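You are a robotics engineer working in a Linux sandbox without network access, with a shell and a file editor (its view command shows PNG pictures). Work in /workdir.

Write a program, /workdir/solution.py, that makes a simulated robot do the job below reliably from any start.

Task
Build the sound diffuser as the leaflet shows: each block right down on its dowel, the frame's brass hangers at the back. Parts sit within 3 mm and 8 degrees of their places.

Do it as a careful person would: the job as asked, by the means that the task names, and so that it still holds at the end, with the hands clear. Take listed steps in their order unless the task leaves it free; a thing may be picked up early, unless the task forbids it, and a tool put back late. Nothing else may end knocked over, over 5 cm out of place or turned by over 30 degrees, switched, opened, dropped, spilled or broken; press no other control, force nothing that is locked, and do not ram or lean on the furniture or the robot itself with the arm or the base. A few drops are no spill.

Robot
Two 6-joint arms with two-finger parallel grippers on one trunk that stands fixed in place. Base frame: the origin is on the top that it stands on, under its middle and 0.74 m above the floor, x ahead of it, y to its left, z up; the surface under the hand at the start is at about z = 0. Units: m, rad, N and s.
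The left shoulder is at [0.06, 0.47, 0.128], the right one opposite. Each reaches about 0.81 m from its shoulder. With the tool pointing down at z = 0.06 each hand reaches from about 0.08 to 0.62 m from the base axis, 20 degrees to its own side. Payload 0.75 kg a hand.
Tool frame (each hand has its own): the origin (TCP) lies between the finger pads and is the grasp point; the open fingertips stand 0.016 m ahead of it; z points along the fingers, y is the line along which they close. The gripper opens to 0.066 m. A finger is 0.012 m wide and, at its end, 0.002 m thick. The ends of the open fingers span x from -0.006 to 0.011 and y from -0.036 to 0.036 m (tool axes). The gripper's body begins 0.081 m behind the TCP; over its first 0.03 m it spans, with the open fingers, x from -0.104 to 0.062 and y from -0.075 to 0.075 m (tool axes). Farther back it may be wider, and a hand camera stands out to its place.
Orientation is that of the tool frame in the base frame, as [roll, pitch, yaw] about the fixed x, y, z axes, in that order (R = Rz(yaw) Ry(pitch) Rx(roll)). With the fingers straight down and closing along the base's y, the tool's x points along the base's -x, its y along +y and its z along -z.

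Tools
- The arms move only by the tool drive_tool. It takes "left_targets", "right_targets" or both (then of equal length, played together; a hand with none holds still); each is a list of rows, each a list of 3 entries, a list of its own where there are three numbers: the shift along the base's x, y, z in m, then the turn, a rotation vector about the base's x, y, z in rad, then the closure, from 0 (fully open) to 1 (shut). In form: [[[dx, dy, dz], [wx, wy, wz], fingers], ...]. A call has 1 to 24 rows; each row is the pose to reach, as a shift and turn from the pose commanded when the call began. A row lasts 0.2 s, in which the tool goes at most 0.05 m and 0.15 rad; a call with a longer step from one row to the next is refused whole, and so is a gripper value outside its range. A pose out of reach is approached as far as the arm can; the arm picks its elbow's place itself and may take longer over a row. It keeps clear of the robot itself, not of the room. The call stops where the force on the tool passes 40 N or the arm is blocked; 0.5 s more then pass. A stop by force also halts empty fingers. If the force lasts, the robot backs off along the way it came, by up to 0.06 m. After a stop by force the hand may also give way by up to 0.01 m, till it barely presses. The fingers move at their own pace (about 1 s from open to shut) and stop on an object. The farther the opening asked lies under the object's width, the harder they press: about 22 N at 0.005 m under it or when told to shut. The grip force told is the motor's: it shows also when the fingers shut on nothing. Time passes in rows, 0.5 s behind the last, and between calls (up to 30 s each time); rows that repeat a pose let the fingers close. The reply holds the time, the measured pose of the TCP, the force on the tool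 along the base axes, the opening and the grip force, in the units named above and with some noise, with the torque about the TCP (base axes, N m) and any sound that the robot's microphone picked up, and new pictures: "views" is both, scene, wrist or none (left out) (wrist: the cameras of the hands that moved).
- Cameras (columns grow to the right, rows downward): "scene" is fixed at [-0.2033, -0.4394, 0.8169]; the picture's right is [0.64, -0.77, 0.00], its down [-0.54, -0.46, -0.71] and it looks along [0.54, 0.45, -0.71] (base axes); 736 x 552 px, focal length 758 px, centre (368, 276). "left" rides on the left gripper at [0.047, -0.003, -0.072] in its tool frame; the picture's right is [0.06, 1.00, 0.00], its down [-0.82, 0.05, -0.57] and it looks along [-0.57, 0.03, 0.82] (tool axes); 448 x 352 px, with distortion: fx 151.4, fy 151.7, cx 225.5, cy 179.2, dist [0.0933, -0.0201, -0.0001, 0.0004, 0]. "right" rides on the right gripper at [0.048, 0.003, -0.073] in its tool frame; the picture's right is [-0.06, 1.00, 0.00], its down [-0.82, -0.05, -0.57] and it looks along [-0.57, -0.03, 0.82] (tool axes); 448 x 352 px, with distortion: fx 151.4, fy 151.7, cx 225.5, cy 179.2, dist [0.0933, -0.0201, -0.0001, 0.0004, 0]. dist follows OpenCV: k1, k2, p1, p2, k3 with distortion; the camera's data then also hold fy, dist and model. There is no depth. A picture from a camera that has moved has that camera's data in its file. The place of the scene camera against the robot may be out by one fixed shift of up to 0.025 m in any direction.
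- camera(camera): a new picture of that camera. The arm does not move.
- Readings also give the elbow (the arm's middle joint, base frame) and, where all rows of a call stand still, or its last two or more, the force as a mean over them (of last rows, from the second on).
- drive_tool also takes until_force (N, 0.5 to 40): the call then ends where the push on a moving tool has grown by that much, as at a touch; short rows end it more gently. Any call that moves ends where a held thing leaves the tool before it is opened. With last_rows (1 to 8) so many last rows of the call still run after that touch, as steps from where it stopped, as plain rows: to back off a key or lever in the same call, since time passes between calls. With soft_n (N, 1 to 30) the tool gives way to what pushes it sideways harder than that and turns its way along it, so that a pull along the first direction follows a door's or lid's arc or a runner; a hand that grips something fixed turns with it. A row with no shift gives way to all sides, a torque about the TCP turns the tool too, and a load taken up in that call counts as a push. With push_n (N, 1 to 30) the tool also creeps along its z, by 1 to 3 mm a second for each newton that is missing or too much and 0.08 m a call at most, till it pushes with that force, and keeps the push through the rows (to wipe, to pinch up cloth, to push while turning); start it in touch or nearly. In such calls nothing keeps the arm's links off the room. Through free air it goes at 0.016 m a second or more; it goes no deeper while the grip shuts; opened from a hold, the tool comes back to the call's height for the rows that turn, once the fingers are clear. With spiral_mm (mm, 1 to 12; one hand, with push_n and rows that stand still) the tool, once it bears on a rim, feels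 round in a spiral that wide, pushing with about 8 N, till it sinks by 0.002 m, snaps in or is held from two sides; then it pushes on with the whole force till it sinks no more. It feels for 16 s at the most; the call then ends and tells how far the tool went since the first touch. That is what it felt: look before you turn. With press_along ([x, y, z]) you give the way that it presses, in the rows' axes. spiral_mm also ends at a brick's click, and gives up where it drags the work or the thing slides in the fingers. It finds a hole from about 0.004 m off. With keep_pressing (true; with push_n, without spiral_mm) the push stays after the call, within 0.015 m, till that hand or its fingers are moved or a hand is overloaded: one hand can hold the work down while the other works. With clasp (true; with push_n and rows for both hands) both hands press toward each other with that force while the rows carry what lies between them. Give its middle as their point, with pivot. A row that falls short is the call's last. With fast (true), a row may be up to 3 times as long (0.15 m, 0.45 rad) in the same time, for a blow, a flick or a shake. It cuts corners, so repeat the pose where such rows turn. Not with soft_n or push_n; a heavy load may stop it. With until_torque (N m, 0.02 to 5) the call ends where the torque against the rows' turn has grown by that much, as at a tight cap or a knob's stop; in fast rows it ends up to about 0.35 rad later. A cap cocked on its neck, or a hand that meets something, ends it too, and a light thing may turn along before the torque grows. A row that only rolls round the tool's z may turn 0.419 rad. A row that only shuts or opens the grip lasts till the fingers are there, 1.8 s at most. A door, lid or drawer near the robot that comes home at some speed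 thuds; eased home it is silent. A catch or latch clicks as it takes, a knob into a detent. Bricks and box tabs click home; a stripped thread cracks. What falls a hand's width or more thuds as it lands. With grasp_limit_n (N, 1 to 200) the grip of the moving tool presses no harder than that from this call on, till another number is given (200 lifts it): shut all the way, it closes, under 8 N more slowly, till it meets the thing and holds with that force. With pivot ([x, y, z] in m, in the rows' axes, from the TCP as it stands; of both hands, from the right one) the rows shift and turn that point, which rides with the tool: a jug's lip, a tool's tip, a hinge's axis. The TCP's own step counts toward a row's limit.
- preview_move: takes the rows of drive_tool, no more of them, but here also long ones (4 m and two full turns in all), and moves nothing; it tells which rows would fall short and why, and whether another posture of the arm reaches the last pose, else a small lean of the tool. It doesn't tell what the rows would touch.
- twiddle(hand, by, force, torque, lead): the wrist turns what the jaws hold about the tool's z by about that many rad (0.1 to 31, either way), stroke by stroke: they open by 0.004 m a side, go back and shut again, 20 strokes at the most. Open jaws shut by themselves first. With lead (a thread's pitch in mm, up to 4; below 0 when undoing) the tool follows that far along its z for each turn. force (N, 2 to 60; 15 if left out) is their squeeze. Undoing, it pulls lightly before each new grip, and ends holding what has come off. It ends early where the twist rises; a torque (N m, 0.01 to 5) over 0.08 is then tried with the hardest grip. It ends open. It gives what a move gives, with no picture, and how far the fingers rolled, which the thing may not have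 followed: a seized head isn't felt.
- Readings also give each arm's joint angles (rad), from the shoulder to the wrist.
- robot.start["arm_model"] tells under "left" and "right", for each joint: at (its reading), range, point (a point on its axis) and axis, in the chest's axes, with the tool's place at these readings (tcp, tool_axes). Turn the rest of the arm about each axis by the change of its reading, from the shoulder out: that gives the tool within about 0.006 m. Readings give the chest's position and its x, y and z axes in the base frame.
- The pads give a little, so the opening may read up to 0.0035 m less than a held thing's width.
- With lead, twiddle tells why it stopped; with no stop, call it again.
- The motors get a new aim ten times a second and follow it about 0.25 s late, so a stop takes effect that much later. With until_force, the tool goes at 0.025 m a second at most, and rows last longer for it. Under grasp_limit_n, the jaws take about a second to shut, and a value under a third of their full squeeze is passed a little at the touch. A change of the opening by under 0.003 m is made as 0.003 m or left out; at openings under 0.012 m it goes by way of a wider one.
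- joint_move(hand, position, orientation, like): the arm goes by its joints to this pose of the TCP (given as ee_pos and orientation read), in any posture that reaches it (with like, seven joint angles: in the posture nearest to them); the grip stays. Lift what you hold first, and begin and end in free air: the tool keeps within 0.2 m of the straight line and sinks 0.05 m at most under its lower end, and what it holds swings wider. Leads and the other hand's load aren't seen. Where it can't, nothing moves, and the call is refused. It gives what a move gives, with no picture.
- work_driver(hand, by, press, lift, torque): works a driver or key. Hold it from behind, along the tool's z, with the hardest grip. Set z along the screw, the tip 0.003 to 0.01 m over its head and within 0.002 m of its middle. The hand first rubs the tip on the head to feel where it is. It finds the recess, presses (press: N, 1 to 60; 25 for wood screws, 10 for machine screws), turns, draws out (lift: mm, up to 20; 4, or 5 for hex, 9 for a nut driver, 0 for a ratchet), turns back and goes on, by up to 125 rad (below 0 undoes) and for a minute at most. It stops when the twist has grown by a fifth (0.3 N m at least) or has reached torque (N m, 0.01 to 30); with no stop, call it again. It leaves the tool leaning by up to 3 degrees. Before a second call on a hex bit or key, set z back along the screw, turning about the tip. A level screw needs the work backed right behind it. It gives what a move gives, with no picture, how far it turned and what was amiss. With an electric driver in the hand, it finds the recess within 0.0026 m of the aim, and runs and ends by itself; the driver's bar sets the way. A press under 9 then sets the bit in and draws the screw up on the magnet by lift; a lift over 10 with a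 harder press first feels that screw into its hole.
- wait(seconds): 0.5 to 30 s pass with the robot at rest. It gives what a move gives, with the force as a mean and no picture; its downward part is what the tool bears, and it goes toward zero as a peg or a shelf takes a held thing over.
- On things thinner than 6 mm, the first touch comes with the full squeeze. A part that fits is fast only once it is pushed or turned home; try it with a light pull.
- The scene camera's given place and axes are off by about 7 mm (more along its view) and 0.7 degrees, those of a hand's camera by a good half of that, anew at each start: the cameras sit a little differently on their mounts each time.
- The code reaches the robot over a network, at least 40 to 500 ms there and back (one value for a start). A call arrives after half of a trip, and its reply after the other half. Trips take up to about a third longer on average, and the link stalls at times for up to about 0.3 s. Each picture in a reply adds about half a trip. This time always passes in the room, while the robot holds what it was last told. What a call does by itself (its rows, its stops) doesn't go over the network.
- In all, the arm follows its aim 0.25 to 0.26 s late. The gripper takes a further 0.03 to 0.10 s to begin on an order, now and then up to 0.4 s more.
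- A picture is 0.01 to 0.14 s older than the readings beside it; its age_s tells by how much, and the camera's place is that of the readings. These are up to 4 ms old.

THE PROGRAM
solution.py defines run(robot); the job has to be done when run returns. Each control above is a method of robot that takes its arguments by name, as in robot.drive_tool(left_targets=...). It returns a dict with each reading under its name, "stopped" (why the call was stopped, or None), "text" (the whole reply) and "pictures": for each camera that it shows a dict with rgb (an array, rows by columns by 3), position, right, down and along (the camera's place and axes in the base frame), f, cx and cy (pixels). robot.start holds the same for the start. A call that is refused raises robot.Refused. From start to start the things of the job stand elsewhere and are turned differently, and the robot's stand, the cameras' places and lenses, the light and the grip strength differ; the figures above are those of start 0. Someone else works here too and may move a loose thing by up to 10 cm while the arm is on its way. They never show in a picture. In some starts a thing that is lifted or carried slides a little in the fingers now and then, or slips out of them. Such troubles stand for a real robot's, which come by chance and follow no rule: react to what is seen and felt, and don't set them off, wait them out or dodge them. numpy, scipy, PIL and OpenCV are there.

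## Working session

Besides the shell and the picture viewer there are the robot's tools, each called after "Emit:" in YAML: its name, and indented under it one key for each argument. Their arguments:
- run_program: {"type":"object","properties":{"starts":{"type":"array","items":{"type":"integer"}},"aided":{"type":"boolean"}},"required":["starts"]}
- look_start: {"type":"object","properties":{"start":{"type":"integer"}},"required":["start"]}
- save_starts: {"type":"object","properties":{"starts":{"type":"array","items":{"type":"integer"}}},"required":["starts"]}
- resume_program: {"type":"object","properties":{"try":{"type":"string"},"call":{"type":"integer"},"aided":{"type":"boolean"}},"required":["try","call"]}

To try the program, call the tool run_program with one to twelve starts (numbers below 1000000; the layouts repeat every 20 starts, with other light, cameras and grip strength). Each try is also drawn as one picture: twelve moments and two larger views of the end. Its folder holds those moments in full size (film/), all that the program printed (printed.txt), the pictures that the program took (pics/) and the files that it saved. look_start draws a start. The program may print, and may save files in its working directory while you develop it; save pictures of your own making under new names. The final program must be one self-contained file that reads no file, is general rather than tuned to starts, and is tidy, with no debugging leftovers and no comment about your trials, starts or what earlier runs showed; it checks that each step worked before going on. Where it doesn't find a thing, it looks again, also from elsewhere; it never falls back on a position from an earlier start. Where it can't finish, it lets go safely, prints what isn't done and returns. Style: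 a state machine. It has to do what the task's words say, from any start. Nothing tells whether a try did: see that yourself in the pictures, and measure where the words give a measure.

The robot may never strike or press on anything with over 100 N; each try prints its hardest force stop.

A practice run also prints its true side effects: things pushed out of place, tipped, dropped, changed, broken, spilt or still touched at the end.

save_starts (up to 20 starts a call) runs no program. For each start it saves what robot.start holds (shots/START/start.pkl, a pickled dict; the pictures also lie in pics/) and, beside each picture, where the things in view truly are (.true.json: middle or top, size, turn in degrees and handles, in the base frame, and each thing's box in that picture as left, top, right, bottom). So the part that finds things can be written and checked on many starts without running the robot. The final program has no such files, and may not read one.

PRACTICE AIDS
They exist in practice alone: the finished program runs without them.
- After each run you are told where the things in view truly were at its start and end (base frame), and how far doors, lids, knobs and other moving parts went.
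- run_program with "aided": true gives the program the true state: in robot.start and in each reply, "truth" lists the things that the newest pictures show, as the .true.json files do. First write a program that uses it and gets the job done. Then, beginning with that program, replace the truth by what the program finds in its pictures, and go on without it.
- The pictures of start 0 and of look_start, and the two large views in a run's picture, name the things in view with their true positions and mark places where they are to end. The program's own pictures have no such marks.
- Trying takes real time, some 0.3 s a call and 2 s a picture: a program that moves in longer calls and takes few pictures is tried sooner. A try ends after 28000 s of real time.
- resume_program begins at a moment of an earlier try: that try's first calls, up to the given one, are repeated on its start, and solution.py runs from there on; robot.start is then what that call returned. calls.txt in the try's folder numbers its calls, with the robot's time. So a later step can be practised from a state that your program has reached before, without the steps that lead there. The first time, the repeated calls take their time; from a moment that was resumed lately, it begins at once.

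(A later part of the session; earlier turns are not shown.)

```bash
cd /workdir; cat src/30_arm* src/40_filter*
```

```text
# ---------------------------------------------------------------- the arms

JOINTS = [0, 1, 3, 4, 5, 6]     # of the seven readings, those that move
PLAY = np.array([0.005, 0.008, 0.008, 0.004, 0.004, 0.003])     # how far each trails its command, in rad
SCATTER = spread(0.0006, 0.002)     # how far from its command the tool happens to land
IDLE = np.array([0.0007, 0.001, 0.001, 0.0012, 0.001, 0.0025])  # smaller turns of a joint are left out
DOWN = np.diag([-1.0, 1.0, -1.0])
WRIST = 0.2                     # from the wrist to the TCP
REACH = 0.594                   # from the shoulder to the wrist, short of a straight elbow


def pointing(yaw, lean):
    """The tool pointing down, but leaning so that its camera goes down and outwards."""
    return turn(UP * yaw) @ turn((0, -lean, 0)) @ DOWN


class Arm:
    """One arm: its chain, its readings, and what the filter has learnt of their errors."""

    def __init__(self, name, start):
        self.name = name
        model, chest = start["arm_model"][name], np.array(start["chest position"])
        self.zero = np.array(model["at"])[JOINTS]
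        self.limits = np.array(model["range"])[JOINTS]
        self.points = np.array(model["point"])[JOINTS] + chest
        self.axes = unit(np.array(model["axis"])[JOINTS])
        self.home = pose(Rotation.from_matrix(np.array(model["tool_axes"]).T).as_matrix(), model["tcp"] + chest)
        self.shoulder = self.points[1]
        self.errors = np.zeros(9)       # six offsets of the joints, and the sag of three under their load
        self.slack = np.zeros(6)        # what these leave unexplained near the present pose
        self.mount = None               # the camera in tool axes
        self.table = None               # the table's colour to this camera
        self.slots = None
        self.joints = self.zero
        self.opening = FULL_OPENING
        self.force = np.zeros(3)
        self.pose = np.eye(4)
        self.read(start)
        self.command = self.chain(self.joints)[0]       # the pose that the robot was last told
        if length(gap(pose(DOWN), self.command)[3:]) < 0.08:
            self.command[:3, :3] = DOWN
        self.closure = 0.0
        self.lag = np.zeros(6)          # command less reading, in the middle of the joints' play
        self.play = PLAY.copy()
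        self.lag_covariance = np.diag(np.r_[np.full(6, 0.01), 0.3 * PLAY] ** 2)
        self.heading = np.zeros(6)      # the way that each joint went last; 0 if it was left idle

    def chain(self, joints):
        """The tool's pose as the joints' readings give it, and how it changes with each joint."""
        link, axes, points = np.eye(4), [], []
        for axis, point, angle in zip(self.axes, self.points, joints - self.zero):
            axes.append(link[:3, :3] @ axis)
            points.append(carry(link, point))
            rotation = turn(axis * angle)
            link = link @ pose(rotation, point - rotation @ point)
        tool = link @ self.home
        return tool, np.r_[np.cross(axes, tool[:3, 3] - points).T, np.transpose(axes)]

    def loads(self, joints):
        """Maps the errors to the joints: each has an offset, and three sag with their lever."""
        levers = self.chain(joints)[1][2]
        return np.c_[np.eye(6), np.diag(levers)[:, [1, 2, 4]]]

    def true_chain(self, joints):
        """The tool's true pose at these readings, and how it changes with each joint."""
        tool, jacobian = self.chain(joints + self.loads(joints) @ self.errors)
        return nudged(tool, self.slack), jacobian

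    def solve(self, goal, joints, chain):
        """The joints near the given ones at which a chain puts the tool at the goal, or None."""
        for _ in range(25):
            tool, jacobian = chain(joints)
            step = gap(goal, tool)
            if abs(step).max() < 2e-6:
                return joints
            change = np.linalg.solve(jacobian.T @ jacobian + 1e-6 * np.eye(6), jacobian.T @ step)
            joints = joints + change * min(1, 0.5 / abs(change).max())
        return None

    def stretch(self, goal):
        """How far the wrist is from the shoulder with the tool at the goal."""
        return length(goal[:3, 3] - WRIST * goal[:3, 2] - self.shoulder)

    def posture(self, goal, joints=None):
        """The readings at which the tool truly is at the goal, elbow up, or None if it can't get there."""
        if self.stretch(goal) > REACH:
            return None
        if joints is None:
            bearings = [np.arctan2(*(tool[:3, 3] - WRIST * tool[:3, 2] - self.shoulder)[1::-1])
                        for tool in (self.home, goal)]
            swing = bearings[1] - bearings[0]
            roll = yaw_of(goal @ pose(self.home[:3, :3].T)) - swing
            joints = np.array([self.zero[0] + swing * np.sign(self.axes[0, 2]), 0.2, 1.4, 0.0, 1.5,
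                               wrapped(self.zero[5] + roll * np.sign(self.axes[5, 2]))])
        joints = self.solve(goal, joints, self.true_chain)
        if joints is None or (joints < self.limits[:, 0] + 0.1).any() or (joints > self.limits[:, 1] - 0.1).any():
            return None
        return joints

    def line(self, goal, joints):
        """The postures on a straight way from the given one to the goal, or None."""
        start, path = self.true_chain(joints)[0], [joints]
        step = gap(goal, start)
        count = int(length(step[:3]) / 0.015 + length(step[3:]) / 0.2) + 1
        for share in np.arange(1, count + 1) / count:
            path.append(self.posture(nudged(start, step * share), path[-1]))
            if path[-1] is None:
                return None

    def commands(self, path, speed):
        """The poses to command row by row along a path of postures. The arm starts and ends gently, and
        each joint is led by as much as it trails."""
        steps = [gap(b, a) for a, b in pairs([self.chain(joints)[0] for joints in path])]
        times = np.r_[0, np.cumsum([max(length(step[:3]), length(step[3:]) * 0.3) for step in steps])] / speed
        count = int(times[-1] + min(2.0, np.sqrt(3 * times[-1]))) + 1
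        paces = np.minimum(np.minimum(np.arange(count), np.arange(count)[::-1]) + 1, 3)
        before, poses, idle = path[0], [], np.ptp(path, axis=0) < IDLE
        path, self.heading = np.where(idle, path[0], path), np.zeros(6)
        for time in np.cumsum(paces) / paces.sum() * times[-1]:
            joints = np.array([np.interp(time, times, column) for column in path.T])
            moved = abs(joints - before) > 4e-4
            self.heading = np.where(moved, np.sign(joints - before), self.heading)
            before = np.where(moved, joints, before)
            poses.append(self.chain(joints + self.lag + self.heading * self.play)[0])
        return poses

    def at_rest(self):
        """The command that holds the arm where it is, without a push."""
        return self.chain(self.joints + self.lag)[0]

    def learn_lag(self, start, goal):
        """Learns the joints' lag and play from where a free move between two postures has ended."""
        way, moved = length(goal - start), self.heading != 0
        drift = np.r_[np.full(6, min(0.012, 0.008 * way)), PLAY * min(0.1, 0.1 * way)]
        self.lag_covariance += np.diag(drift ** 2)
        landing = np.linalg.pinv(self.chain(goal)[1], 1e-3) * SCATTER
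        noise = (landing @ landing.T + np.eye(6) * min(0.002, 0.0005 + 0.002 * way) ** 2)[np.ix_(moved, moved)]
        rows = np.c_[np.eye(6), np.diag(self.heading)][moved]
        gain = self.lag_covariance @ rows.T @ np.linalg.inv(rows @ self.lag_covariance @ rows.T + noise)
        change = gain @ (goal - self.joints)[moved]
        self.lag_covariance -= gain @ rows @ self.lag_covariance
        self.lag = np.clip(self.lag + change[:6], -0.08, 0.08)
        self.play = np.clip(self.play + change[6:], 0.3 * PLAY, 2.5 * PLAY)

    def read(self, reply):
        told = pose(Rotation.from_euler("xyz", reply[self.name + "_orientation"]).as_matrix(),
                    reply[self.name + "_ee_pos"])
        coarse = np.array(reply[self.name + "_joint angles"])[JOINTS]
        tool, jacobian = self.chain(coarse)
        weights = 1 / spread(1e-4, 6e-4)
        self.joints = coarse + np.linalg.lstsq(np.r_[jacobian * weights[:, None], np.eye(6) / 1e-3],
                                               np.r_[gap(told, tool) * weights, np.zeros(6)], rcond=None)[0]
        self.opening = reply[self.name + "_opening"]
        self.force = np.array(reply[self.name + "_contact_force"])
        if self.mount is None:
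            data = reply["pictures"][self.name]
            axes = Rotation.from_matrix(np.array([data["right"], data["down"], data["along"]]).T).as_matrix()
            self.mount = inverse(told) @ pose(axes, data["position"])
        self.refresh()

    def refresh(self):
        self.pose = self.true_chain(self.joints)[0]

    @property
    def camera(self):
        return self.pose @ self.mount


# ---------------------------------------------------------------- the filter

SLACK = spread(0.0008, 0.15 * DEG)


class Model:
    """All that is known of the arms and the things, with one covariance of its errors."""

    def __init__(self, arms):
        self.arms = arms
        self.frame = Frame()
        self.blocks = [Block(kind) for row in LEAFLET for kind in row]
        self.fixtures = [Fixture(pose(), box(0.05, 0.05, 0, 0.12), box(0.03, 0.03, 0, 0.3))] + [
            Fixture(upright(*arm.shoulder[:2], 0, 0), box(0.1, 0.1, 0, 0.02), box(0.055, 0.055, 0, 0.17))
            for arm in arms]
        self.covariance = np.zeros((0, 0))
        for thing in [self.frame] + self.blocks:
            thing.slot = self.new_slot(np.zeros(6))
        for arm in arms:
            view = arm.mount[:3, 2]
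            arm.slots = self.new_slot([0.025] * 6 + [0.02] * 3), self.new_slot(SLACK), self.new_slot(
                spread(0.003, 0.4 * DEG))
            shift = arm.slots[2][:3]
            self.covariance[np.ix_(shift, shift)] += np.outer(view, view) * 0.007 ** 2

    @property
    def things(self):
        """The things whose place is known."""
        return [thing for thing in [self.frame] + self.blocks if thing.local is not None]

    @property
    def lost(self):
        return [block for block in self.blocks if block.local is None]

    def new_slot(self, deviations):
        count = len(self.covariance)
        self.covariance = np.pad(self.covariance, (0, len(deviations)))
        slot = np.arange(count, len(self.covariance))
        self.covariance[slot, slot] = np.square(deviations)
        return slot

    def put(self, thing, parent, local, deviations):
        """Enters a thing at a pose in its parent's axes, and forgets what was known of it."""
        self.covariance[thing.slot] = 0
        self.covariance[:, thing.slot] = 0
        self.covariance[thing.slot, thing.slot] = np.square(deviations)
        thing.parent, thing.local, thing.misses = parent, local, 0

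    def lose(self, thing):
        self.put(thing, None, None, np.zeros(6))

    def loosen(self, thing, deviations):
        self.covariance[thing.slot, thing.slot] += np.square(deviations)

    def read(self, reply):
        """Takes the arms' new readings. The slack fades with the way that an arm has gone."""
        for arm in self.arms:
            before = arm.pose
            arm.read(reply)
            way = gap(arm.pose, before)
            kept = np.exp(-length(way[:3]) / 0.25 - length(way[3:]) / 2.0)
            slot = arm.slots[1]
            arm.slack = arm.slack * kept
            self.covariance[slot] *= kept
            self.covariance[:, slot] *= kept
            self.covariance[slot, slot] += (1 - kept ** 2) * SLACK ** 2
            arm.refresh()

    def motion(self, item):
        """Maps a change of the filter's numbers to the step of an arm's tool or of a thing."""
        matrix = np.zeros((6, len(self.covariance)))
        if isinstance(item, Arm):
            about = twist_map(np.eye(3), item.pose[:3, 3])
            matrix[:, item.slots[0]] = about @ item.true_chain(item.joints)[1] @ item.loads(item.joints)
            matrix[:, item.slots[1]] = about
        elif item.parent is None:
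            matrix[:, item.slot] = twist_map(np.eye(3), item.place)
        else:
            matrix = self.motion(item.parent)
            matrix[:, item.slot] = twist_map(item.parent.pose[:3, :3], item.place)
        return matrix

    def saved(self):
        return ([(arm.errors, arm.slack, arm.mount) for arm in self.arms],
                [(thing.parent, thing.local) for thing in [self.frame] + self.blocks], self.covariance.copy())

    def restore(self, saved, change=None):
        """Sets all estimates to saved ones, plus a change of the filter's numbers."""
        if change is None:
            change = np.zeros(len(self.covariance))
        for arm, (errors, slack, mount) in zip(self.arms, saved[0]):
            arm.errors, arm.slack = errors + change[arm.slots[0]], slack + change[arm.slots[1]]
            arm.mount = nudged(mount, change[arm.slots[2]])
            arm.refresh()
        for thing, (parent, local) in zip([self.frame] + self.blocks, saved[1]):
            thing.parent, thing.local = parent, None if local is None else nudged(local, change[thing.slot])
        self.covariance = saved[2].copy()

    def aim(self, arm, picture):
        """Gives the picture its camera's pose and marks what the hand hides."""
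        picture.camera = arm.camera
        picture.covered[:] = 0
        picture.covered[-45:] = 1
        for outline in finger_outlines(arm.opening, np.vstack([FINGER[0] + (0, 0.05, 0), FINGER])):
            picture.cover(carry(arm.pose, outline))

    def seeing(self, arm):
        """Like motion, for the arm's camera."""
        matrix = self.motion(arm)
        matrix[:, arm.slots[2]] = twist_map(arm.pose[:3, :3], arm.camera[:3, 3])
        return matrix

    def sight(self, arm, thing, seen):
        """Takes in that a search has seen a thing at a pose, as the camera's present place would have it."""
        corners = np.array(list(itertools.product(*zip(*thing.boxes[0]))))
        rays = unit(carry(inverse(arm.camera) @ seen, corners))
        saved, change = self.saved(), np.zeros(len(self.covariance))
        for _ in range(4):
            points = carry(thing.pose, corners)
            offsets = points - arm.camera[:3, 3]
            rows = np.vstack([(np.eye(3) - np.outer(unit(offset), unit(offset))) / length(offset)
                              @ np.c_[np.eye(3), np.cross(np.eye(3), point).T]
                              for offset, point in zip(offsets, points)]) @ (self.motion(thing) - self.seeing(arm))
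            gain = np.linalg.solve(rows @ self.covariance @ rows.T + 0.02 ** 2 * np.eye(len(rows)),
                                   rows @ self.covariance).T
            change = gain @ ((rays @ arm.camera[:3, :3].T - unit(offsets)).ravel() + rows @ change)
            self.restore(saved, change)
        self.covariance = self.covariance - gain @ rows @ self.covariance

    def edges(self, arm, picture, subjects):
        """The edges that the picture should show of the subjects: things, or the arm for its fingers."""
        self.aim(arm, picture)
        things, found, seeing = self.things, [], self.seeing(arm)
        for subject in subjects:
            if subject is arm:
                parts = finger_edges(arm, picture)
            else:
                parts = plain_edges(subject, things, picture, subject.parent is arm)
            if subject is self.frame:
                more = dowel_edges(subject, things, picture)
                parts = [np.concatenate(pair, axis) for pair, axis in zip(zip(parts, more), (0, 0, 0, 1))]
            if len(parts[0]) >= 8:
                edges = Edges(subject, picture, *parts)
                edges.motion = self.motion(subject) - seeing
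                rows = edges.rows @ edges.motion
                edges.doubt = np.sqrt(((rows @ self.covariance) * rows).sum(1))
                found.append(edges)
        return found

    def fit(self, arm, picture, subjects, widest=6.0):
        """Moves the estimates till the subjects' edges lie on the picture's. The search across the edges
        narrows from their uncertainty to under a pixel. Gives the edges and the new covariance."""
        saved, count = self.saved(), len(self.covariance)
        change, gain = np.zeros(count), np.eye(count)
        for narrowing in ((1.3, 1.0, 0.75), (0.55, 0.4, 0.3), (0.2, 0.1, 0.0)):
            found, drawn = self.edges(arm, picture, subjects), change
            for edges in found:
                edges.doubt = np.minimum(edges.doubt, widest)
                edges.measure(picture, 2.5 + 2.5 * narrowing[0] * edges.doubt.max())
            for share in narrowing:
                information, pull = np.zeros((count, count)), np.zeros(count)
                for edges in found:
                    expected = edges.rows @ (edges.motion @ (change - drawn))
                    width = np.hypot(0.6, share * edges.doubt)
                    offsets, sure = edges.nearest(expected, width)
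                    weighted = edges.rows.T * (sure / (0.8 * width) ** 2)
                    own = weighted @ edges.rows
                    about = twist_map(np.eye(3), edges.middle)
                    damping = np.linalg.inv(np.eye(6) + own @ about * spread(0.00012, 0.08 * DEG) ** 2 @ about.T)
                    information += edges.motion.T @ damping @ own @ edges.motion
                    pull += edges.motion.T @ damping @ weighted @ (offsets - expected)
                gain = np.linalg.inv(np.eye(count) + self.covariance @ information)
                change = gain @ self.covariance @ (information @ change + pull)
            self.restore(saved, change)
        found = self.edges(arm, picture, subjects)
        for edges in found:
            edges.measure(picture, 2)
        covariance = gain @ self.covariance
        return found, (covariance + covariance.T) / 2

    def confirm(self, arm, picture, thing, widest):
        """Fits one thing alone. Gives the share of its edges that the picture shows."""
        found, self.covariance = self.fit(arm, picture, [thing], widest)
        return found[0].match() * min(1, len(found[0].rows) / 20) if found else 0.0

    def watch(self, arm, picture):
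        """Takes in a picture. Things that it does not show where they should be are left as they were."""
        subjects = [thing for thing in self.things if thing.parent in (None, self.frame, arm)]
        if arm.opening > 0.045 and not any(thing.parent is arm for thing in subjects):
            subjects.append(arm)
        saved = self.saved()
        for thing in self.things:
            thing.match = None
        found, covariance = self.fit(arm, picture, subjects)
        amiss = [edges for edges in found if edges.match() < 0.4]
        if amiss:
            self.restore(saved)
            subjects = [edges.thing for edges in found if edges not in amiss]
            found, covariance = self.fit(arm, picture, subjects)
        self.covariance = covariance
        for edges in found + amiss:
            if edges.thing is not arm and len(edges.rows) >= 20:
                edges.thing.match = edges.match()
                edges.thing.misses = edges.thing.misses + 1 if edges in amiss else 0
        return found + amiss
```

```bash
cd /workdir; cat src/50_search* src/60_room*
```

```text
# ---------------------------------------------------------------- searching

def upright_poses(places, z, yaws):
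    """A stack of upright poses: each of the places at each of the yaws."""
    poses = np.tile(np.array([upright(0, 0, z, yaw) for yaw in yaws]), (len(places), 1, 1))
    poses[:, :2, 3] = np.repeat(places, len(yaws), axis=0)
    return poses


def grid(middle, reach, step):
    offsets = np.arange(-reach, reach + step / 2, step)
    return np.stack(np.meshgrid(offsets, offsets), -1).reshape(-1, 2) + middle[:2]


def ratings(thing, poses, picture, blur, others=()):
    """How well the picture's colours and edges agree with a thing at each of many poses (0 to 1)."""
    (points, directions, faces), (spots, normals, colours) = thing.marks()
    eye, result = picture.camera[:3, 3], np.zeros(len(poses))

    def shown(marks, pixels, inside):
        clear = cast(others, eye, marks.reshape(-1, 3))[0].reshape(inside.shape) > 1 if others else True
        return inside & clear & (picture.at(picture.covered, pixels) == 0)

    for first in range(0, len(poses), 2000):
        index = np.arange(first, min(first + 2000, len(poses)))
        axes, places = poses[index, :3, :3].transpose(0, 2, 1), poses[index, None, :3, 3]
        local_eye = (eye - places) @ poses[index, :3, :3]
        marks = spots @ axes + places
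        pixels, inside = picture.project(marks)
        facing = np.maximum(0, (unit(local_eye - spots) * normals).sum(-1) - 0.1)
        weights = facing * shown(marks, pixels, inside)
        colour = (weights * picture.at(picture.colours, pixels, colours)).sum(1) / (
            0.8 * weights.sum(1) + 0.2 * facing.sum(1) + 1e-6)
        good = colour > 0.5
        marks = points @ axes[good] + places[good]
        pixels, inside, across = picture.across(marks, directions @ axes[good])
        facing = (((local_eye[good] - points)[:, :, None] * faces).sum(-1) > 0).any(-1)
        weights = facing & shown(marks, pixels, inside)
        edge = (weights * picture.strength(pixels, across, blur)).sum(1) / (
            0.7 * weights.sum(1) + 0.3 * facing.sum(1) + 1e-6)
        result[index[good]] = colour[good] * edge
    return result


def polished(thing, start, picture, others, steps):
    """Climbs from a pose to the best rated one near it, by ever smaller random steps."""
    random, rating = np.random.default_rng(0), 0.0
    for scale, blur in ((1.0, 1.8), (0.7, 1.5), (0.4, 1.1), (0.2, 1.0)):
        moves = np.r_[np.zeros((1, 6)), random.normal(size=(150, 6)) * steps * scale]
        poses = np.array([nudged(start, move) for move in moves])
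        rated = ratings(thing, poses, picture, blur, others)
        start, rating = poses[rated.argmax()], rated.max()
    return start, rating


def best_poses(poses, rated, count, apart, least):
    """The best rated poses that lie apart from each other."""
    rated, best = rated.copy(), []
    while len(best) < count and len(rated) and rated.max() > least:
        best.append(poses[rated.argmax()])
        rated[length(poses[:, :3, 3] - best[-1][:3, 3]) < apart] = 0
    return best


def find_fingers(model, arm, picture):
    """Finds where the camera sits on the hand from the outline of the open fingers."""
    picture.camera = arm.camera
    points, directions = finger_lines(arm)
    sideways, deep = np.arange(-0.009, 0.0091, 0.001), np.arange(-0.021, 0.0211, 0.0015)
    shifts = np.array(list(itertools.product(sideways, sideways, deep))) @ arm.mount[:3, :3].T
    pixels, _, normals = picture.across(points - (shifts @ arm.pose[:3, :3].T)[:, None], directions)
    arm.mount = nudged(arm.mount, np.r_[shifts[picture.strength(pixels, normals, 1.8).mean(1).argmax()], 0, 0, 0])
    model.confirm(arm, picture, arm, 1.5)


def frame_sightings(frame, picture, middle, reach, yaws, others):
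    """The poses near the given place at which the picture may show the frame, the best first."""
    poses = upright_poses(grid(middle, reach, 0.006), 0, yaws)
    starts = best_poses(poses, ratings(frame, poses, picture, 2.5, others), 5, 0.02, 0.05)
    found = [polished(frame, start, picture, others, spread((0.004, 0.004, 0.009), 0.04)) for start in starts]
    return [seen for seen, rating in sorted(found, key=lambda item: -item[1]) if rating > 0.25]


def hanger_votes(frame, picture):
    """How much brass the picture shows behind the frame's +y side and behind its -y side."""
    patch = np.array(list(itertools.product(np.arange(0.055, 0.095, 0.002), np.arange(0.074, 0.1, 0.002), [0.003])))
    votes = []
    for side in (1, -1):
        pixels, inside = picture.project(carry(frame.pose, np.r_[patch * (1, side, 1), patch * (-1, side, 1)]))
        votes.append((picture.at(picture.brass, pixels) * inside).mean())
    return np.array(votes)


def find_leaflet(model, picture):
    """Finds the foot of the leaflet, which leans on its stand behind the frame, and enters it as an obstacle."""
    xs = np.arange(0.115, 0.4, 0.004) + model.frame.place[0]
    ys = np.arange(-0.4, 0.4, 0.01) + model.frame.place[1]
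    pixels, inside = picture.project(np.stack([*np.meshgrid(xs, ys), np.zeros((len(ys), len(xs)))], -1))
    white = cv2.blur(picture.at(picture.paper, pixels) * inside, (5, 1)) > 0.55
    feet = np.c_[xs[white.argmax(1)], ys][white.any(1)]
    best = feet[:0]
    for a, b in itertools.combinations(feet[::3], 2):
        slope = (b[0] - a[0]) / (b[1] - a[1])
        near = feet[abs(feet[:, 0] - a[0] - slope * (feet[:, 1] - a[1])) < 0.008]
        best = near if len(near) > len(best) and abs(slope) < 0.5 else best
    if len(best) >= 12:
        line, middle = np.polyfit(best[:, 1], best[:, 0], 1), (best[0, 1] + best[-1, 1]) / 2
        half = max(0.21, 0.42 - (best[-1, 1] - best[0, 1]) / 2)
        foot = upright(np.polyval(line, middle), middle, 0, -np.arctan(line[0])) @ pose(turn((0, 30 * DEG, 0)))
        model.fixtures.append(Fixture(foot @ pose(None, (0.045, 0, 0)), box(0.05, half, 0, 0.3)))
    return len(best) >= 12


def overlapping(block, at, others):
    """Whether a block at this pose would stand in another thing."""
    points = carry(at, np.array([(x, y, block.length * z) for x in (-0.014, 0, 0.014) for y in (-0.014, 0, 0.014)
                                 for z in (0.2, 0.5, 0.8)]))
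    return any(distance(points, other.pose, other.boxes) < 0 for other in others)


def standing_sightings(kind, picture, middle, reach, others):
    """The poses near the given place at which the picture may show an upright block, with ratings."""
    block, places = Block(kind), grid(middle, reach, 0.005)
    tops = np.c_[places, np.full(len(places), TRAY_Z + block.length)]
    pixels, keep = picture.project(tops)
    keep &= (picture.at(picture.colours, pixels, kind) > 0.5) & (picture.at(picture.covered, pixels) == 0)
    keep &= cast(others, picture.camera[:3, 3], tops)[0] > 1
    poses = upright_poses(places[keep], TRAY_Z, np.arange(6) * 15 * DEG)
    starts = best_poses(poses, ratings(block, poses, picture, 1.8, others), 8, 0.02, 0.2)
    steps = spread((0.003, 0.003, 0.002), (0, 0, 0.1))
    return [(*polished(block, start, picture, others, steps), kind) for start in starts]


def find_frame(model, arm, picture, reach, yaws):
    """Looks for the frame round where it should be, or ahead of the camera. Gives whether it is found."""
    frame, saved, best = model.frame, model.saved(), (0.6, None)
    new = frame.local is None
    middle = arm.camera[:3, 3] + (0.06, 0, 0) if new else frame.place
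    others = [block for block in model.things if block is not frame and block.parent is not frame]
    for seen in frame_sightings(frame, picture, middle, reach, yaws, others)[:3]:
        if new:
            model.put(frame, None, upright(*seen[:2, 3], 0, yaw_of(seen)), spread((0.1, 0.1, 2e-4), (1e-4, 1e-4, 1)))
        model.sight(arm, frame, seen)
        best = max(best, (model.confirm(arm, picture, frame, 2.5), model.saved()), key=lambda item: item[0])
        model.restore(saved)
        model.aim(arm, picture)
    if best[1]:
        model.restore(best[1])
    return best[1] is not None


def find_standing(model, arm, picture, middle, reach):
    """Looks for the lost blocks as upright ones, the plainest first. Gives the blocks that it found."""
    found = []
    for least in (0.6, 0.45, 0.35):
        model.aim(arm, picture)
        kinds = {block.kind for block in model.lost}
        others = model.things + model.fixtures
        sightings = [each for kind in kinds for each in standing_sightings(kind, picture, middle, reach, others)]
        for seen, rating, kind in sorted(sightings, key=lambda item: -item[1]):
            block = next((block for block in model.lost if block.kind == kind), None)
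            if rating < least or block is None or overlapping(block, seen, model.things + model.fixtures):
                continue
            saved = model.saved()
            model.put(block, None, upright(*seen[:2, 3], TRAY_Z, yaw_of(seen)),
                      spread((0.03, 0.03, 0.0015), (0.002, 0.002, 0.1)))
            model.sight(arm, block, seen)
            if model.confirm(arm, picture, block, 2.0) > 0.68:
                found.append(block)
            else:
                model.restore(saved)
    return found


# ---------------------------------------------------------------- planning

PAD = np.array([0.003, 0.0, 0.008])     # the middle of the pads' touch on a block, in tool axes
WIDE, LOOSE = 0.048, 0.045              # the least opening to take a block, and that to let it go
HOVER = 0.022                           # the room under a block or the fingertips before they go down


def lattice(*ranges):
    return np.array(list(itertools.product(*(np.linspace(*each) for each in ranges))))


def hand_points(opening):
    """Points on the outside of a hand in tool axes: the wedges of the fingers, the body and the camera."""
    fingers = [lattice((-0.006 - 0.37 * back, 0.011 + 0.2 * back, 3),
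                       (opening / 2, opening / 2 + 0.003 + 0.42 * back, 2), (0.0175 - back, 0.0175 - back, 1))
               for back in (0, 0.005, 0.01, 0.016, 0.023, 0.03, 0.04, 0.052, 0.066, 0.08, 0.095)]
    body = lattice((-0.104, 0.062, 9), (-0.075, 0.075, 8), (-0.111, -0.081, 2))
    camera = carry(pose(turn((0, -35 * DEG, 0)), (0.047, 0, -0.072)),
                   lattice((-0.023, 0.023, 4), (-0.023, 0.023, 4), (-0.025, 0.003, 2)))
    return np.vstack(fingers + [np.vstack(fingers) * (1, -1, 1), body, camera])


def block_points(block, held):
    """Points on a held block in tool axes."""
    return carry(held, lattice((-HALF, HALF, 4), (-HALF, HALF, 4), (0, block.length, 5)))


def grip(block, lean, depth):
    """A block's pose in tool axes when the hand leans so and the fingertips are that far below its top."""
    axes = pointing(0, lean)
    tip = min(axes[2] @ ((x, 0, 0.0175) - PAD) for x in (-0.002, 0.01))
    return inverse(pose(axes, UP * (block.length - depth - tip) - axes @ PAD))


def quarter_turns(at):
    """The four poses in which a block fills the same place."""
    return [at @ upright(0, 0, 0, k * np.pi / 2) for k in range(4)]


class Room:
    """The obstacles as they stand now, apart from the things left out."""

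    def __init__(self, model, *left_out):
        self.parts = [(thing.pose, thing.boxes) for thing in model.things + model.fixtures
                      if thing not in left_out and not isinstance(thing.parent, Arm)]
        if model.frame.local is not None and model.frame not in left_out:
            low, high = box(DOWEL_RADIUS, DOWEL_RADIUS, 0, DOWEL_Z - FLOOR_Z)
            self.parts.append((model.frame.pose, [(cell_place(cell) + low, cell_place(cell) + high) for cell in CELLS]))
        self.radii = np.array([length(abs(np.array(boxes)).max(1)).max() for _, boxes in self.parts])
        self.places = np.array([at[:3, 3] for at, _ in self.parts])

    def clearance(self, points, tools):
        """The least room (up to 0.04 m) round points in tool axes with the tool at each of the poses."""
        least = 0.04
        for tool in tools:
            moved = carry(tool, points)
            least = min(least, moved[:, 2].min())
            for number in np.flatnonzero(length(self.places - tool[:3, 3]) < self.radii + 0.2):
                near = length(moved - self.places[number]) < self.radii[number] + max(least, 0)
                if near.any():
                    least = min(least, distance(moved[near], *self.parts[number]))
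        return least

    def headroom(self, points, tool, margin):
        """How far the tool has to rise for the points to be above all that lies near them."""
        for rise in np.arange(0, 0.2, 0.005):
            if self.clearance(points, [raised(tool, rise)]) >= margin:
                return rise
        return 0.2

    def route(self, arm, goal, points, margin=0.02):
        """Paths of postures from the arm's pose to the goal: straight up, across, and straight down."""
        end, best = arm.posture(goal), (-1.0, None)
        if end is None:
            return None
        rises = (0, 0.02, 0.04, 0.06, 0.085, 0.11, 0.14)
        ups, downs = ([arm.line(raised(tool, rise), joints) for rise in rises]
                      for tool, joints in ((arm.pose, arm.joints), (goal, end)))
        ups, downs = ([path for path in paths if path is not None] or [joints[None]]
                      for paths, joints in ((ups, arm.joints), (downs, end)))
        for up, down in sorted(itertools.product(ups, downs), key=lambda both: len(both[0]) + len(both[1])):
            for tuck in (0, 0.25):
                shares = np.linspace(0, 1, int(abs(down[-1] - up[-1]).max() / 0.06) + 3)[:, None]
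                swing = up[-1] + shares * (down[-1] - up[-1]) + np.sin(shares * np.pi) * tuck * np.array(
                    [0, -1, 0.3, 0, 0.7, 0])
                room = self.clearance(points, [arm.true_chain(joints)[0] for joints in swing])
                if room > best[0]:
                    best = room, [path for path in (up, swing, down[::-1]) if abs(path[-1] - path[0]).max() > 1e-3]
                if room >= margin:
                    return best[1]
        return best[1] if best[0] > 0.004 else None


class Transfer:
    """A way for one arm to take a block and to put it somewhere else."""

    def __init__(self, arm, held, take, put, cost):
        self.arm, self.held, self.cost = arm, held, cost
        self.take, self.put = take, put     # the quarter turns of the block's two poses that it uses


def access(arm, room, block, at, held, opening):
    """The cheapest quarter turn in which the arm gets down to a block's pose, and its cost."""
    best, hand = (None, np.inf), hand_points(opening)
    for quarter, turned in enumerate(quarter_turns(at)):
        tool = turned @ inverse(held)
        if tool[2, 2] > -0.4 or arm.stretch(tool) > REACH:
            continue
        clear = room.clearance(hand, [raised(tool, rise) for rise in (0, 0.02, 0.05)])
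        if clear < 0.003:
            continue
        top = raised(tool, max(0.04, room.headroom(block_points(block, held), tool, HOVER)))
        joints = arm.posture(top)
        if joints is None or arm.line(tool, joints) is None:
            continue
        cost = (max(0, 0.01 - clear) * 200 + max(0, arm.stretch(top) - 0.54) * 40
                + abs(joints[3]) * 0.5 + abs(joints[5]) * 0.3)
        best = min(best, (quarter, cost), key=lambda item: item[1])
    return best


def plan_transfer(arm, room, block, start, goal, leans):
    """The cheapest way for the arm to take the block from one pose to another, or None."""
    best = None
    options = [(abs(lean - 15) * 0.05 + (0.027 - depth) * 150, lean * DEG, depth)
               for lean in leans for depth in (0.027, 0.0195, 0.016) if depth < block.length - 0.009]
    for cost, lean, depth in sorted(options):
        held = grip(block, lean, depth)
        if best and cost >= best.cost:
            break
        put, more = access(arm, room, block, goal, held, LOOSE)
        if cost + more < (best.cost if best else np.inf):
            take, most = access(arm, room, block, start, held, WIDE)
            if cost + more + most < (best.cost if best else np.inf):
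                best = Transfer(arm, held, take, put, cost + more + most)
    return best
```

```bash
cd /workdir; cat src/70_body* src/80_job*; echo ------; cat dev.py; echo ------; cat exp3.py
```

```text
# ---------------------------------------------------------------- driving

class Setback(Exception):
    """A step did not work out."""


class Body:
    """The robot as the job uses it. It moves by true poses and keeps the model up to date."""

    def __init__(self, robot):
        self.robot = robot
        self.arms = [Arm(name, robot.start) for name in ("left", "right")]
        self.model = Model(self.arms)
        self.picture = None
        self.stopped = None

    def held_by(self, arm):
        return next((block for block in self.model.blocks if block.parent is arm), None)

    def take_in(self, arm, reply):
        self.model.read(reply)
        self.stopped = reply.get("stopped")
        data = reply.get("pictures", {}).get(arm.name)
        if data:
            first = arm.table is None
            if first:
                arm.table = table_colour(data["rgb"])
            self.picture = Picture(data, arm.table)
            if first:
                find_fingers(self.model, arm, self.picture)
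            self.model.aim(arm, self.picture)

    def send(self, arm, commands, look=False, **options):
        """Drives through commanded poses. Gives whether it got to their end without a stop."""
        rows = [arm.command]
        for command in commands:
            step = gap(command, rows[-1])
            parts = int(max(length(step[:3]) / 0.048, length(step[3:]) / 0.145)) + 1
            rows += [nudged(rows[-1], step * (k + 1) / parts) for k in range(parts)]
        for first in range(1, len(rows), 24):
            steps = [gap(row, arm.command) for row in rows[first:first + 24]]
            targets = [[step[:3].tolist(), step[3:].tolist(), arm.closure] for step in steps]
            views = {"views": "wrist"} if look and first + 24 >= len(rows) else {}
            self.take_in(arm, self.robot.drive_tool(**{arm.name + "_targets": targets}, **views, **options))
            arm.command = nudged(arm.command, steps[-1])
            if self.stopped:
                arm.command = arm.at_rest()
                arm.lag_covariance[:6, :6] += np.eye(6) * 0.02 ** 2
                return False
        return True

    def follow(self, arm, paths, speed=0.04, look=False, free=True, **options):
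        """Drives along paths of postures. A free move is one that should touch nothing."""
        start = arm.joints
        commands = [command for path in paths for command in arm.commands(path, speed)] or [arm.command]
        if not self.send(arm, commands + commands[-1:], look, **options):
            if free:
                raise Setback("the %s arm was stopped: %s" % (arm.name, self.stopped))
        elif free and paths:
            arm.learn_lag(start, paths[-1][-1])

    def move(self, arm, goal, speed=0.03, **options):
        """Moves the tool straight to the goal."""
        path = arm.line(goal, arm.joints)
        if path is None:
            raise Setback("the %s arm does not reach that far" % arm.name)
        self.follow(arm, [path], speed, **options)

    def travel(self, arm, goal, look=False):
        """Moves the tool to the goal over all obstacles."""
        block = self.held_by(arm)
        points = hand_points(max(arm.opening, FULL_OPENING * (1 - arm.closure)))
        if block:
            points = np.vstack([points, block_points(block, block.local)])
        paths = Room(self.model).route(arm, goal, points)
        if paths is None:
            raise Setback("the %s arm finds no way" % arm.name)
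        self.follow(arm, paths, look=look)

    def set_opening(self, arm, opening, look=False):
        arm.closure = 1 - opening / FULL_OPENING
        self.send(arm, [arm.at_rest()] * 2, look)

    def look(self, arm):
        self.take_in(arm, self.robot.camera(camera=arm.name))

    def lookout(self, arm, x, y, z=0.26, yaw=0.0, lean=0.0):
        """Goes to a pose above the table, or as near to it as the arm reaches, and takes a picture."""
        goal = pose(pointing(yaw, lean), (x, y, z))
        inwards = unit((arm.shoulder - goal[:3, 3]) * (1, 1, 0))
        while arm.stretch(goal) > REACH - 0.015:
            goal[:3, 3] += inwards * 0.005
        self.travel(arm, goal, look=True)


# ---------------------------------------------------------------- the job

LEANS = (0, 8, 15, 22, 30)


class Job(Body):
    """The state machine. Each state is a method that gives the next one."""

    def __init__(self, robot):
        super().__init__(robot)
        self.frame = self.model.frame
        self.block = self.cell = self.spot = self.transfer = None

    def run(self):
        state = self.survey
        while state:
            state = state()

    def watch(self, arm):
        return self.model.watch(arm, self.picture)

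    def side(self, arm):
        return np.sign(arm.shoulder[1])

    def park(self, arm):
        if abs(arm.pose[1, 3]) < 0.36 or arm.pose[2, 3] < 0.18 or arm.pose[1, 3] * self.side(arm) < 0:
            self.travel(arm, pose(pointing(0, 0), (0.27, 0.42 * self.side(arm), 0.25)))

    def use(self, arm):
        for other in self.arms:
            if other is not arm:
                self.park(other)

    def survey(self):
        model, (left, right) = self.model, self.arms
        self.use(left)
        self.lookout(left, 0.28, 0.08)
        if not find_frame(model, left, self.picture, 0.13, np.arange(-114, -65, 4) * DEG):
            raise Setback("no frame")
        self.watch(left)
        x, y = self.frame.place[:2]
        self.lookout(left, x + 0.03, y, 0.22)
        self.watch(left)
        if np.diff(hanger_votes(self.frame, self.picture)) > 0:
            self.frame.local = self.frame.local @ upright(0, 0, 0, np.pi)
        self.lookout(left, x - 0.02, y + 0.02, 0.2, 0, 25 * DEG)
        self.watch(left)
        find_leaflet(model, self.picture)
        for arm in self.arms:
            side = self.side(arm)
            self.use(arm)
            if arm is right:
                self.lookout(arm, x + 0.02, y - 0.05, 0.22)
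                find_frame(model, arm, self.picture, 0.05, yaw_of(self.frame.pose) + np.arange(-12, 13, 4) * DEG)
                self.watch(arm)
            self.lookout(arm, x, y + 0.05 * side, 0.2, -side * 70 * DEG, 15 * DEG)
            self.watch(arm)
            for ahead, aside in ((0.03, 0.25), (0.08, 0.31)):
                self.lookout(arm, x + ahead, y + aside * side, 0.24)
                self.watch(arm)
                for block in model.blocks:
                    if block.misses:
                        model.lose(block)
                find_standing(model, arm, self.picture, arm.camera[:3, 3] + (0.05, 0, 0), 0.17)
                self.watch(arm)
        return self.choose

    def cell_pose(self, cell):
        return self.frame.pose @ pose(None, cell_place(cell))

    def goal_pose(self):
        return self.spot if self.cell is None else self.cell_pose(self.cell)

    def choose(self):
        cells = [cell for cell in CELLS if cell not in self.frame.seated]
        if not cells:
            return self.finish
        kind = min(LEAFLET[row][column] for row, column in cells)
        cells = [cell for cell in cells if LEAFLET[cell[0]][cell[1]] == kind]
        blocks = [block for block in self.model.things[1:] if block.kind == kind and block.parent is None]
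        last = self.transfer.arm if self.transfer else self.arms[1]
        for arm in sorted(self.arms, key=lambda arm: arm is not last):
            own = [block for block in blocks if (block.place[1] - self.frame.place[1]) * self.side(arm) > 0]
            for block in sorted(own, key=lambda block: block.place[0]):
                cell = max(cells, key=lambda cell: self.cell_pose(cell)[1, 3] * self.side(arm))
                transfer = plan_transfer(arm, Room(self.model, block), block, block.pose, self.cell_pose(cell), LEANS)
                if transfer:
                    self.block, self.cell, self.transfer = block, cell, transfer
                    return self.pick
        raise Setback("no plan")

    def grip_pose(self, height=0.0):
        return raised(quarter_turns(self.block.pose)[self.transfer.take] @ inverse(self.transfer.held), height)

    def pick(self):
        arm, block, model = self.transfer.arm, self.block, self.model
        self.use(arm)
        spare = Room(model, block).clearance(hand_points(WIDE), [self.grip_pose()]) - (WIDE / 2 - HALF)
        arm.closure = 1 - (WIDE + np.clip(spare, 0, 0.012)) / FULL_OPENING
        self.travel(arm, self.grip_pose(0.055), look=True)
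        self.watch(arm)
        self.move(arm, self.grip_pose(0.03))
        self.move(arm, self.grip_pose(), look=True)
        self.watch(arm)
        if length(gap(self.grip_pose(), arm.pose)[:3]) > 0.002:
            self.move(arm, self.grip_pose())
        self.set_opening(arm, 0.0)
        held = inverse(arm.pose) @ quarter_turns(block.pose)[self.transfer.take]
        held[1, 3] = 0
        model.put(block, arm, held, spread(0.002, 2 * DEG))
        rise = Room(model).headroom(block_points(block, held), arm.pose, HOVER)
        self.move(arm, raised(arm.pose, max(rise, 0.03)), look=True)
        self.watch(arm)
        return self.seat

    def put_pose(self, height=0.0):
        return raised(quarter_turns(self.goal_pose())[self.transfer.put] @ inverse(self.block.local), height)

    def misfit(self):
        return gap(quarter_turns(self.goal_pose())[self.transfer.put], self.block.pose)

    def steer(self, arm, height, tolerance, looks):
        for attempt in range(6):
            self.move(arm, self.put_pose(height), speed=0.015, look=attempt < looks)
            if attempt < looks:
                self.watch(arm)
            misfit = self.misfit()
            if length(misfit[:2]) < tolerance and length(misfit[3:]) < 0.7 * DEG:
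                return True
        return False

    def seat(self):
        arm, block, model = self.transfer.arm, self.block, self.model
        row, column = self.cell
        dowel = DOWEL_Z - FLOOR_Z
        top = max([dowel] + [other.length for cell, other in self.frame.seated.items()
                             if abs(cell[0] - row) <= 1 and abs(cell[1] - column) <= 1])
        self.travel(arm, self.put_pose(top + HOVER), look=True)
        model.loosen(block, spread(0.001, 1 * DEG))
        self.watch(arm)
        self.steer(arm, top + 0.005, 0.0004, 2)
        if top > dowel:
            self.steer(arm, dowel + 0.005, 0.0004, 1)
        self.move(arm, self.put_pose(-0.006), speed=0.008, free=False, look=True)
        model.loosen(block, spread(0.002, 1 * DEG))
        model.loosen(self.frame, spread((0.001, 0.001, 0), (0, 0, 0.5 * DEG)))
        self.watch(arm)
        if self.misfit()[2] < -0.002:
            self.move(arm, self.put_pose(-0.02), speed=0.008, free=False, look=True)
            model.loosen(block, spread(0.002, 1 * DEG))
            self.watch(arm)
        held = inverse(self.frame.pose) @ block.pose
        self.set_opening(arm, LOOSE)
        model.put(block, self.frame, held, spread(0.002, 2 * DEG))
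        self.frame.seated[self.cell] = block
        self.move(arm, raised(arm.pose, 0.05), look=True)
        self.watch(arm)
        return self.choose

    def finish(self):
        for arm in self.arms:
            self.park(arm)


def run(robot):
    Job(robot).run()
------


# ================================================================ development only
import pickle, time, os, sys, traceback, copy
np.set_printoptions(suppress=True, linewidth=200, precision=2)
LOGF = open('log.txt', 'w')
def note(*a): print(*a, file=LOGF, flush=True)
def mm(g): return '[%s|%s]' % (' '.join('%.2f' % x for x in g[:3] * 1e3), ' '.join('%.2f' % x for x in g[3:] / DEG))
def draw(pic, found, sc=2, text=''):
    im = cv2.resize(np.clip(255 * (pic.rgb[:, :, ::-1] / 255) ** .75, 0, 255).astype(np.uint8), None, fx=sc, fy=sc, interpolation=cv2.INTER_CUBIC)
    for e in found:
        ok = (e.strengths * (abs(e.offsets) < 1)).max(1) > .25
        for u, o in zip(e.pixels, ok): cv2.circle(im, tuple(int(round((a + .5) * sc - .5)) for a in u), 1, (0, 255, 0) if o else (0, 0, 255), -1)
        u = e.pixels.mean(0) * sc; cv2.putText(im, '%d' % (100 * e.match()), (int(u[0]) - 10, int(u[1])), 0, .45, (255, 255, 255), 1)
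    cv2.putText(im, text, (5, im.shape[0] - 8), 0, .6, (0, 255, 255), 1)
    return im
class Tap:
    def __init__(s, robot, replay=()):
        s.robot, s.calls, s.replay = robot, [], list(replay)
        s.start = s.replay.pop(0) if s.replay else robot.start
        s.last = s.start; s.Refused = getattr(robot, 'Refused', Exception)
    def __getattr__(s, name):
        def call(**k):
            r = s.replay.pop(0)[2] if s.replay else getattr(s.robot, name)(**k)
            s.calls.append((name, k, r)); s.last = r
            return r
        return call
class Dev(Job):
    limit = 99
    def n(s): return len(s.robot.calls)
    def take_in(s, arm, reply):
        super().take_in(arm, reply)
        if s.stopped: note('   STOPPED', s.n(), s.stopped)
        t = reply.get('text', '')
        if 'sound' in t or 'heard' in t: note('   SOUND', s.n(), [l for l in t.split('\n') if 'sound' in l or 'heard' in l])
    def follow(s, arm, paths, *a, **k):
        super().follow(arm, paths, *a, **k)
        if paths:
            end = paths[-1][-1]
            note('   %d t%.0f %s at %s err %s dq %s F %s op %.1f%s' % (s.n(), s.robot.last['time_s'], arm.name[0], (arm.pose[:3, 3] * 1e3).round().astype(int), mm(gap(arm.pose, arm.true_chain(end)[0])), ((arm.joints - end) * 1e3).round(1), arm.force, arm.opening * 1e3, '' if k.get('free', True) else ' CONTACT'))
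    def watch(s, arm):
        cam = arm.camera; b = s.held_by(arm); before = b.local if b else None
        snap = copy.deepcopy(s.model); snap.covariance = snap.covariance.astype(np.float32)
        f = super().watch(arm)
        g = gap(arm.camera, cam)
        lab = lambda t: 'g' if t is arm else 'F' if t is s.frame else ('*' if t is s.block else '') + 'smlx'[t.kind]
        note('   %d WATCH cam %s %s' % (s.n(), mm(g), ' '.join('%s%d' % (lab(e.thing), 100 * e.match()) for e in f)), 'held ' + mm(gap(b.local, before)) if b else '')
        cv2.imwrite('o_%03d.jpg' % s.n(), draw(s.picture, f, 2, str(s.n())))
        return f
    def misfit(s):
        g = super().misfit(); note('   misfit', mm(-g)); return g
    def truth(s):
        T = s.robot.last.get('truth') or []
        fr = [t for t in T if 'frame' in t['name']]
        if not fr or s.block is None or s.block.local is None: return
        off = carry(s.frame.pose, np.array([0, .0129, 0])) - fr[0]['centre']; off[2] = 0
        c = [t for t in T if t['name'] == NAMES[s.block.kind] + ' block']
        if c:
            t = min(c, key=lambda t: length(s.block.middle - off - t['centre']))
            note('   truth', t['centre'], 'yaw', t['yaw'], 'tilt', t['tilt'], 'est-true', ((s.block.middle - off - t['centre']) * 1e3).round(1), 'frame', fr[0]['centre'], fr[0]['yaw'])
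def traced(name):
    def state(s):
        note('== %s call %d t %.0f real %.0f cpu %.0f' % (name, s.n(), s.robot.last['time_s'], time.time() - T0, time.process_time()))
        if name == 'choose' and len(s.frame.seated) >= s.limit: return s.finish
        try:
            nxt = getattr(Job, name)(s)
        except Setback as e:
            note('   SETBACK', e); raise
        if name == 'choose' and s.transfer and s.block:
            t = s.transfer; note('   plan', t.arm.name, NAMES[s.block.kind], (s.block.place * 1e3).round(), '->', s.cell, 'lean %.0f' % ((np.pi - tilt_of(t.held)) / DEG), 'tip %.1f' % (1e3 * (s.block.length - carry(inverse(t.held), np.array([.01, 0, .0175]))[2])), 'cost %.1f' % t.cost)
        elif name == 'survey':
            note('   lost', len(s.model.lost), 'frame', s.frame.place * 1e3, yaw_of(s.frame.pose) / DEG, 'fixtures', [f.place * 1e3 for f in s.model.fixtures[3:]])
        else: s.truth()
        if s.block is not None and s.block.parent is s.frame and s.cell and name != 'choose':
            g = gap(s.block.pose, s.cell_pose(s.cell)); g[3:] = np.r_[np.cross(UP, s.block.pose[:3, 2])[:2], wrapped(yaw_of(s.block.pose) - yaw_of(s.frame.pose), np.pi / 2)]
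            note('   SEATED', s.cell, mm(g))
        return nxt
    state.__name__ = name
    setattr(Dev, name, state)
for name in STATES if 'STATES' in globals() else 'survey choose pick seat finish'.split():
    if hasattr(Job, name): traced(name)
T0 = time.time()
def run(robot):
    tap = Tap(robot); job = Dev(tap); job.limit = LIMIT
    try:
        job.run()
    except Exception:
        note(traceback.format_exc()); print(traceback.format_exc()[-600:])
    finally:
        pickle.dump([tap.start] + tap.calls, open('calls.pkl', 'wb'))
        print('seated', len(job.frame.seated), 'calls', len(tap.calls))
------
LIMIT=1
def seat(s):
    arm, block, model = s.transfer.arm, s.block, s.model
    s.cell=(1,4); dowel=DOWEL_Z-FLOOR_Z
    s.travel(arm, s.put_pose(dowel + HOVER), look=True); s.watch(arm)
    s.move(arm,s.put_pose(dowel+.012),speed=.01)
    for off in ((0,0),(1.5,0),(-1.5,0),(2.5,0),(-2.5,0),(0,1.5),(0,-1.5),(0,2.5),(0,-2.5),(3.5,0),(0,-3.5)):
        o=pose(None,np.r_[off,0]*1e-3)
        note('#### offset',off)
        s.move(arm,o@s.put_pose(dowel+.003),speed=.006,look=True)
        model.loosen(block,spread(.001,1*DEG)); model.loosen(s.frame, spread((0.001, 0.001, 0), (0, 0, 0.5 * DEG))); s.watch(arm); s.misfit()
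        s.move(arm,o@s.put_pose(dowel-.005),speed=.005,free=False); s.misfit()
        s.move(arm,o@s.put_pose(dowel-.012),speed=.005,free=False); s.misfit()
        s.move(arm,raised(arm.pose,.004),speed=.005,free=False)
        s.move(arm,raised(arm.pose,dowel+.014+s.misfit()[2]),speed=.01,look=True)
        model.loosen(block,spread(.001,1*DEG)); model.loosen(s.frame, spread((0.001, 0.001, 0), (0, 0, 0.5 * DEG))); s.watch(arm); note('   frame',s.frame.place*1e3)
    return s.finish
Job.seat=seat
```

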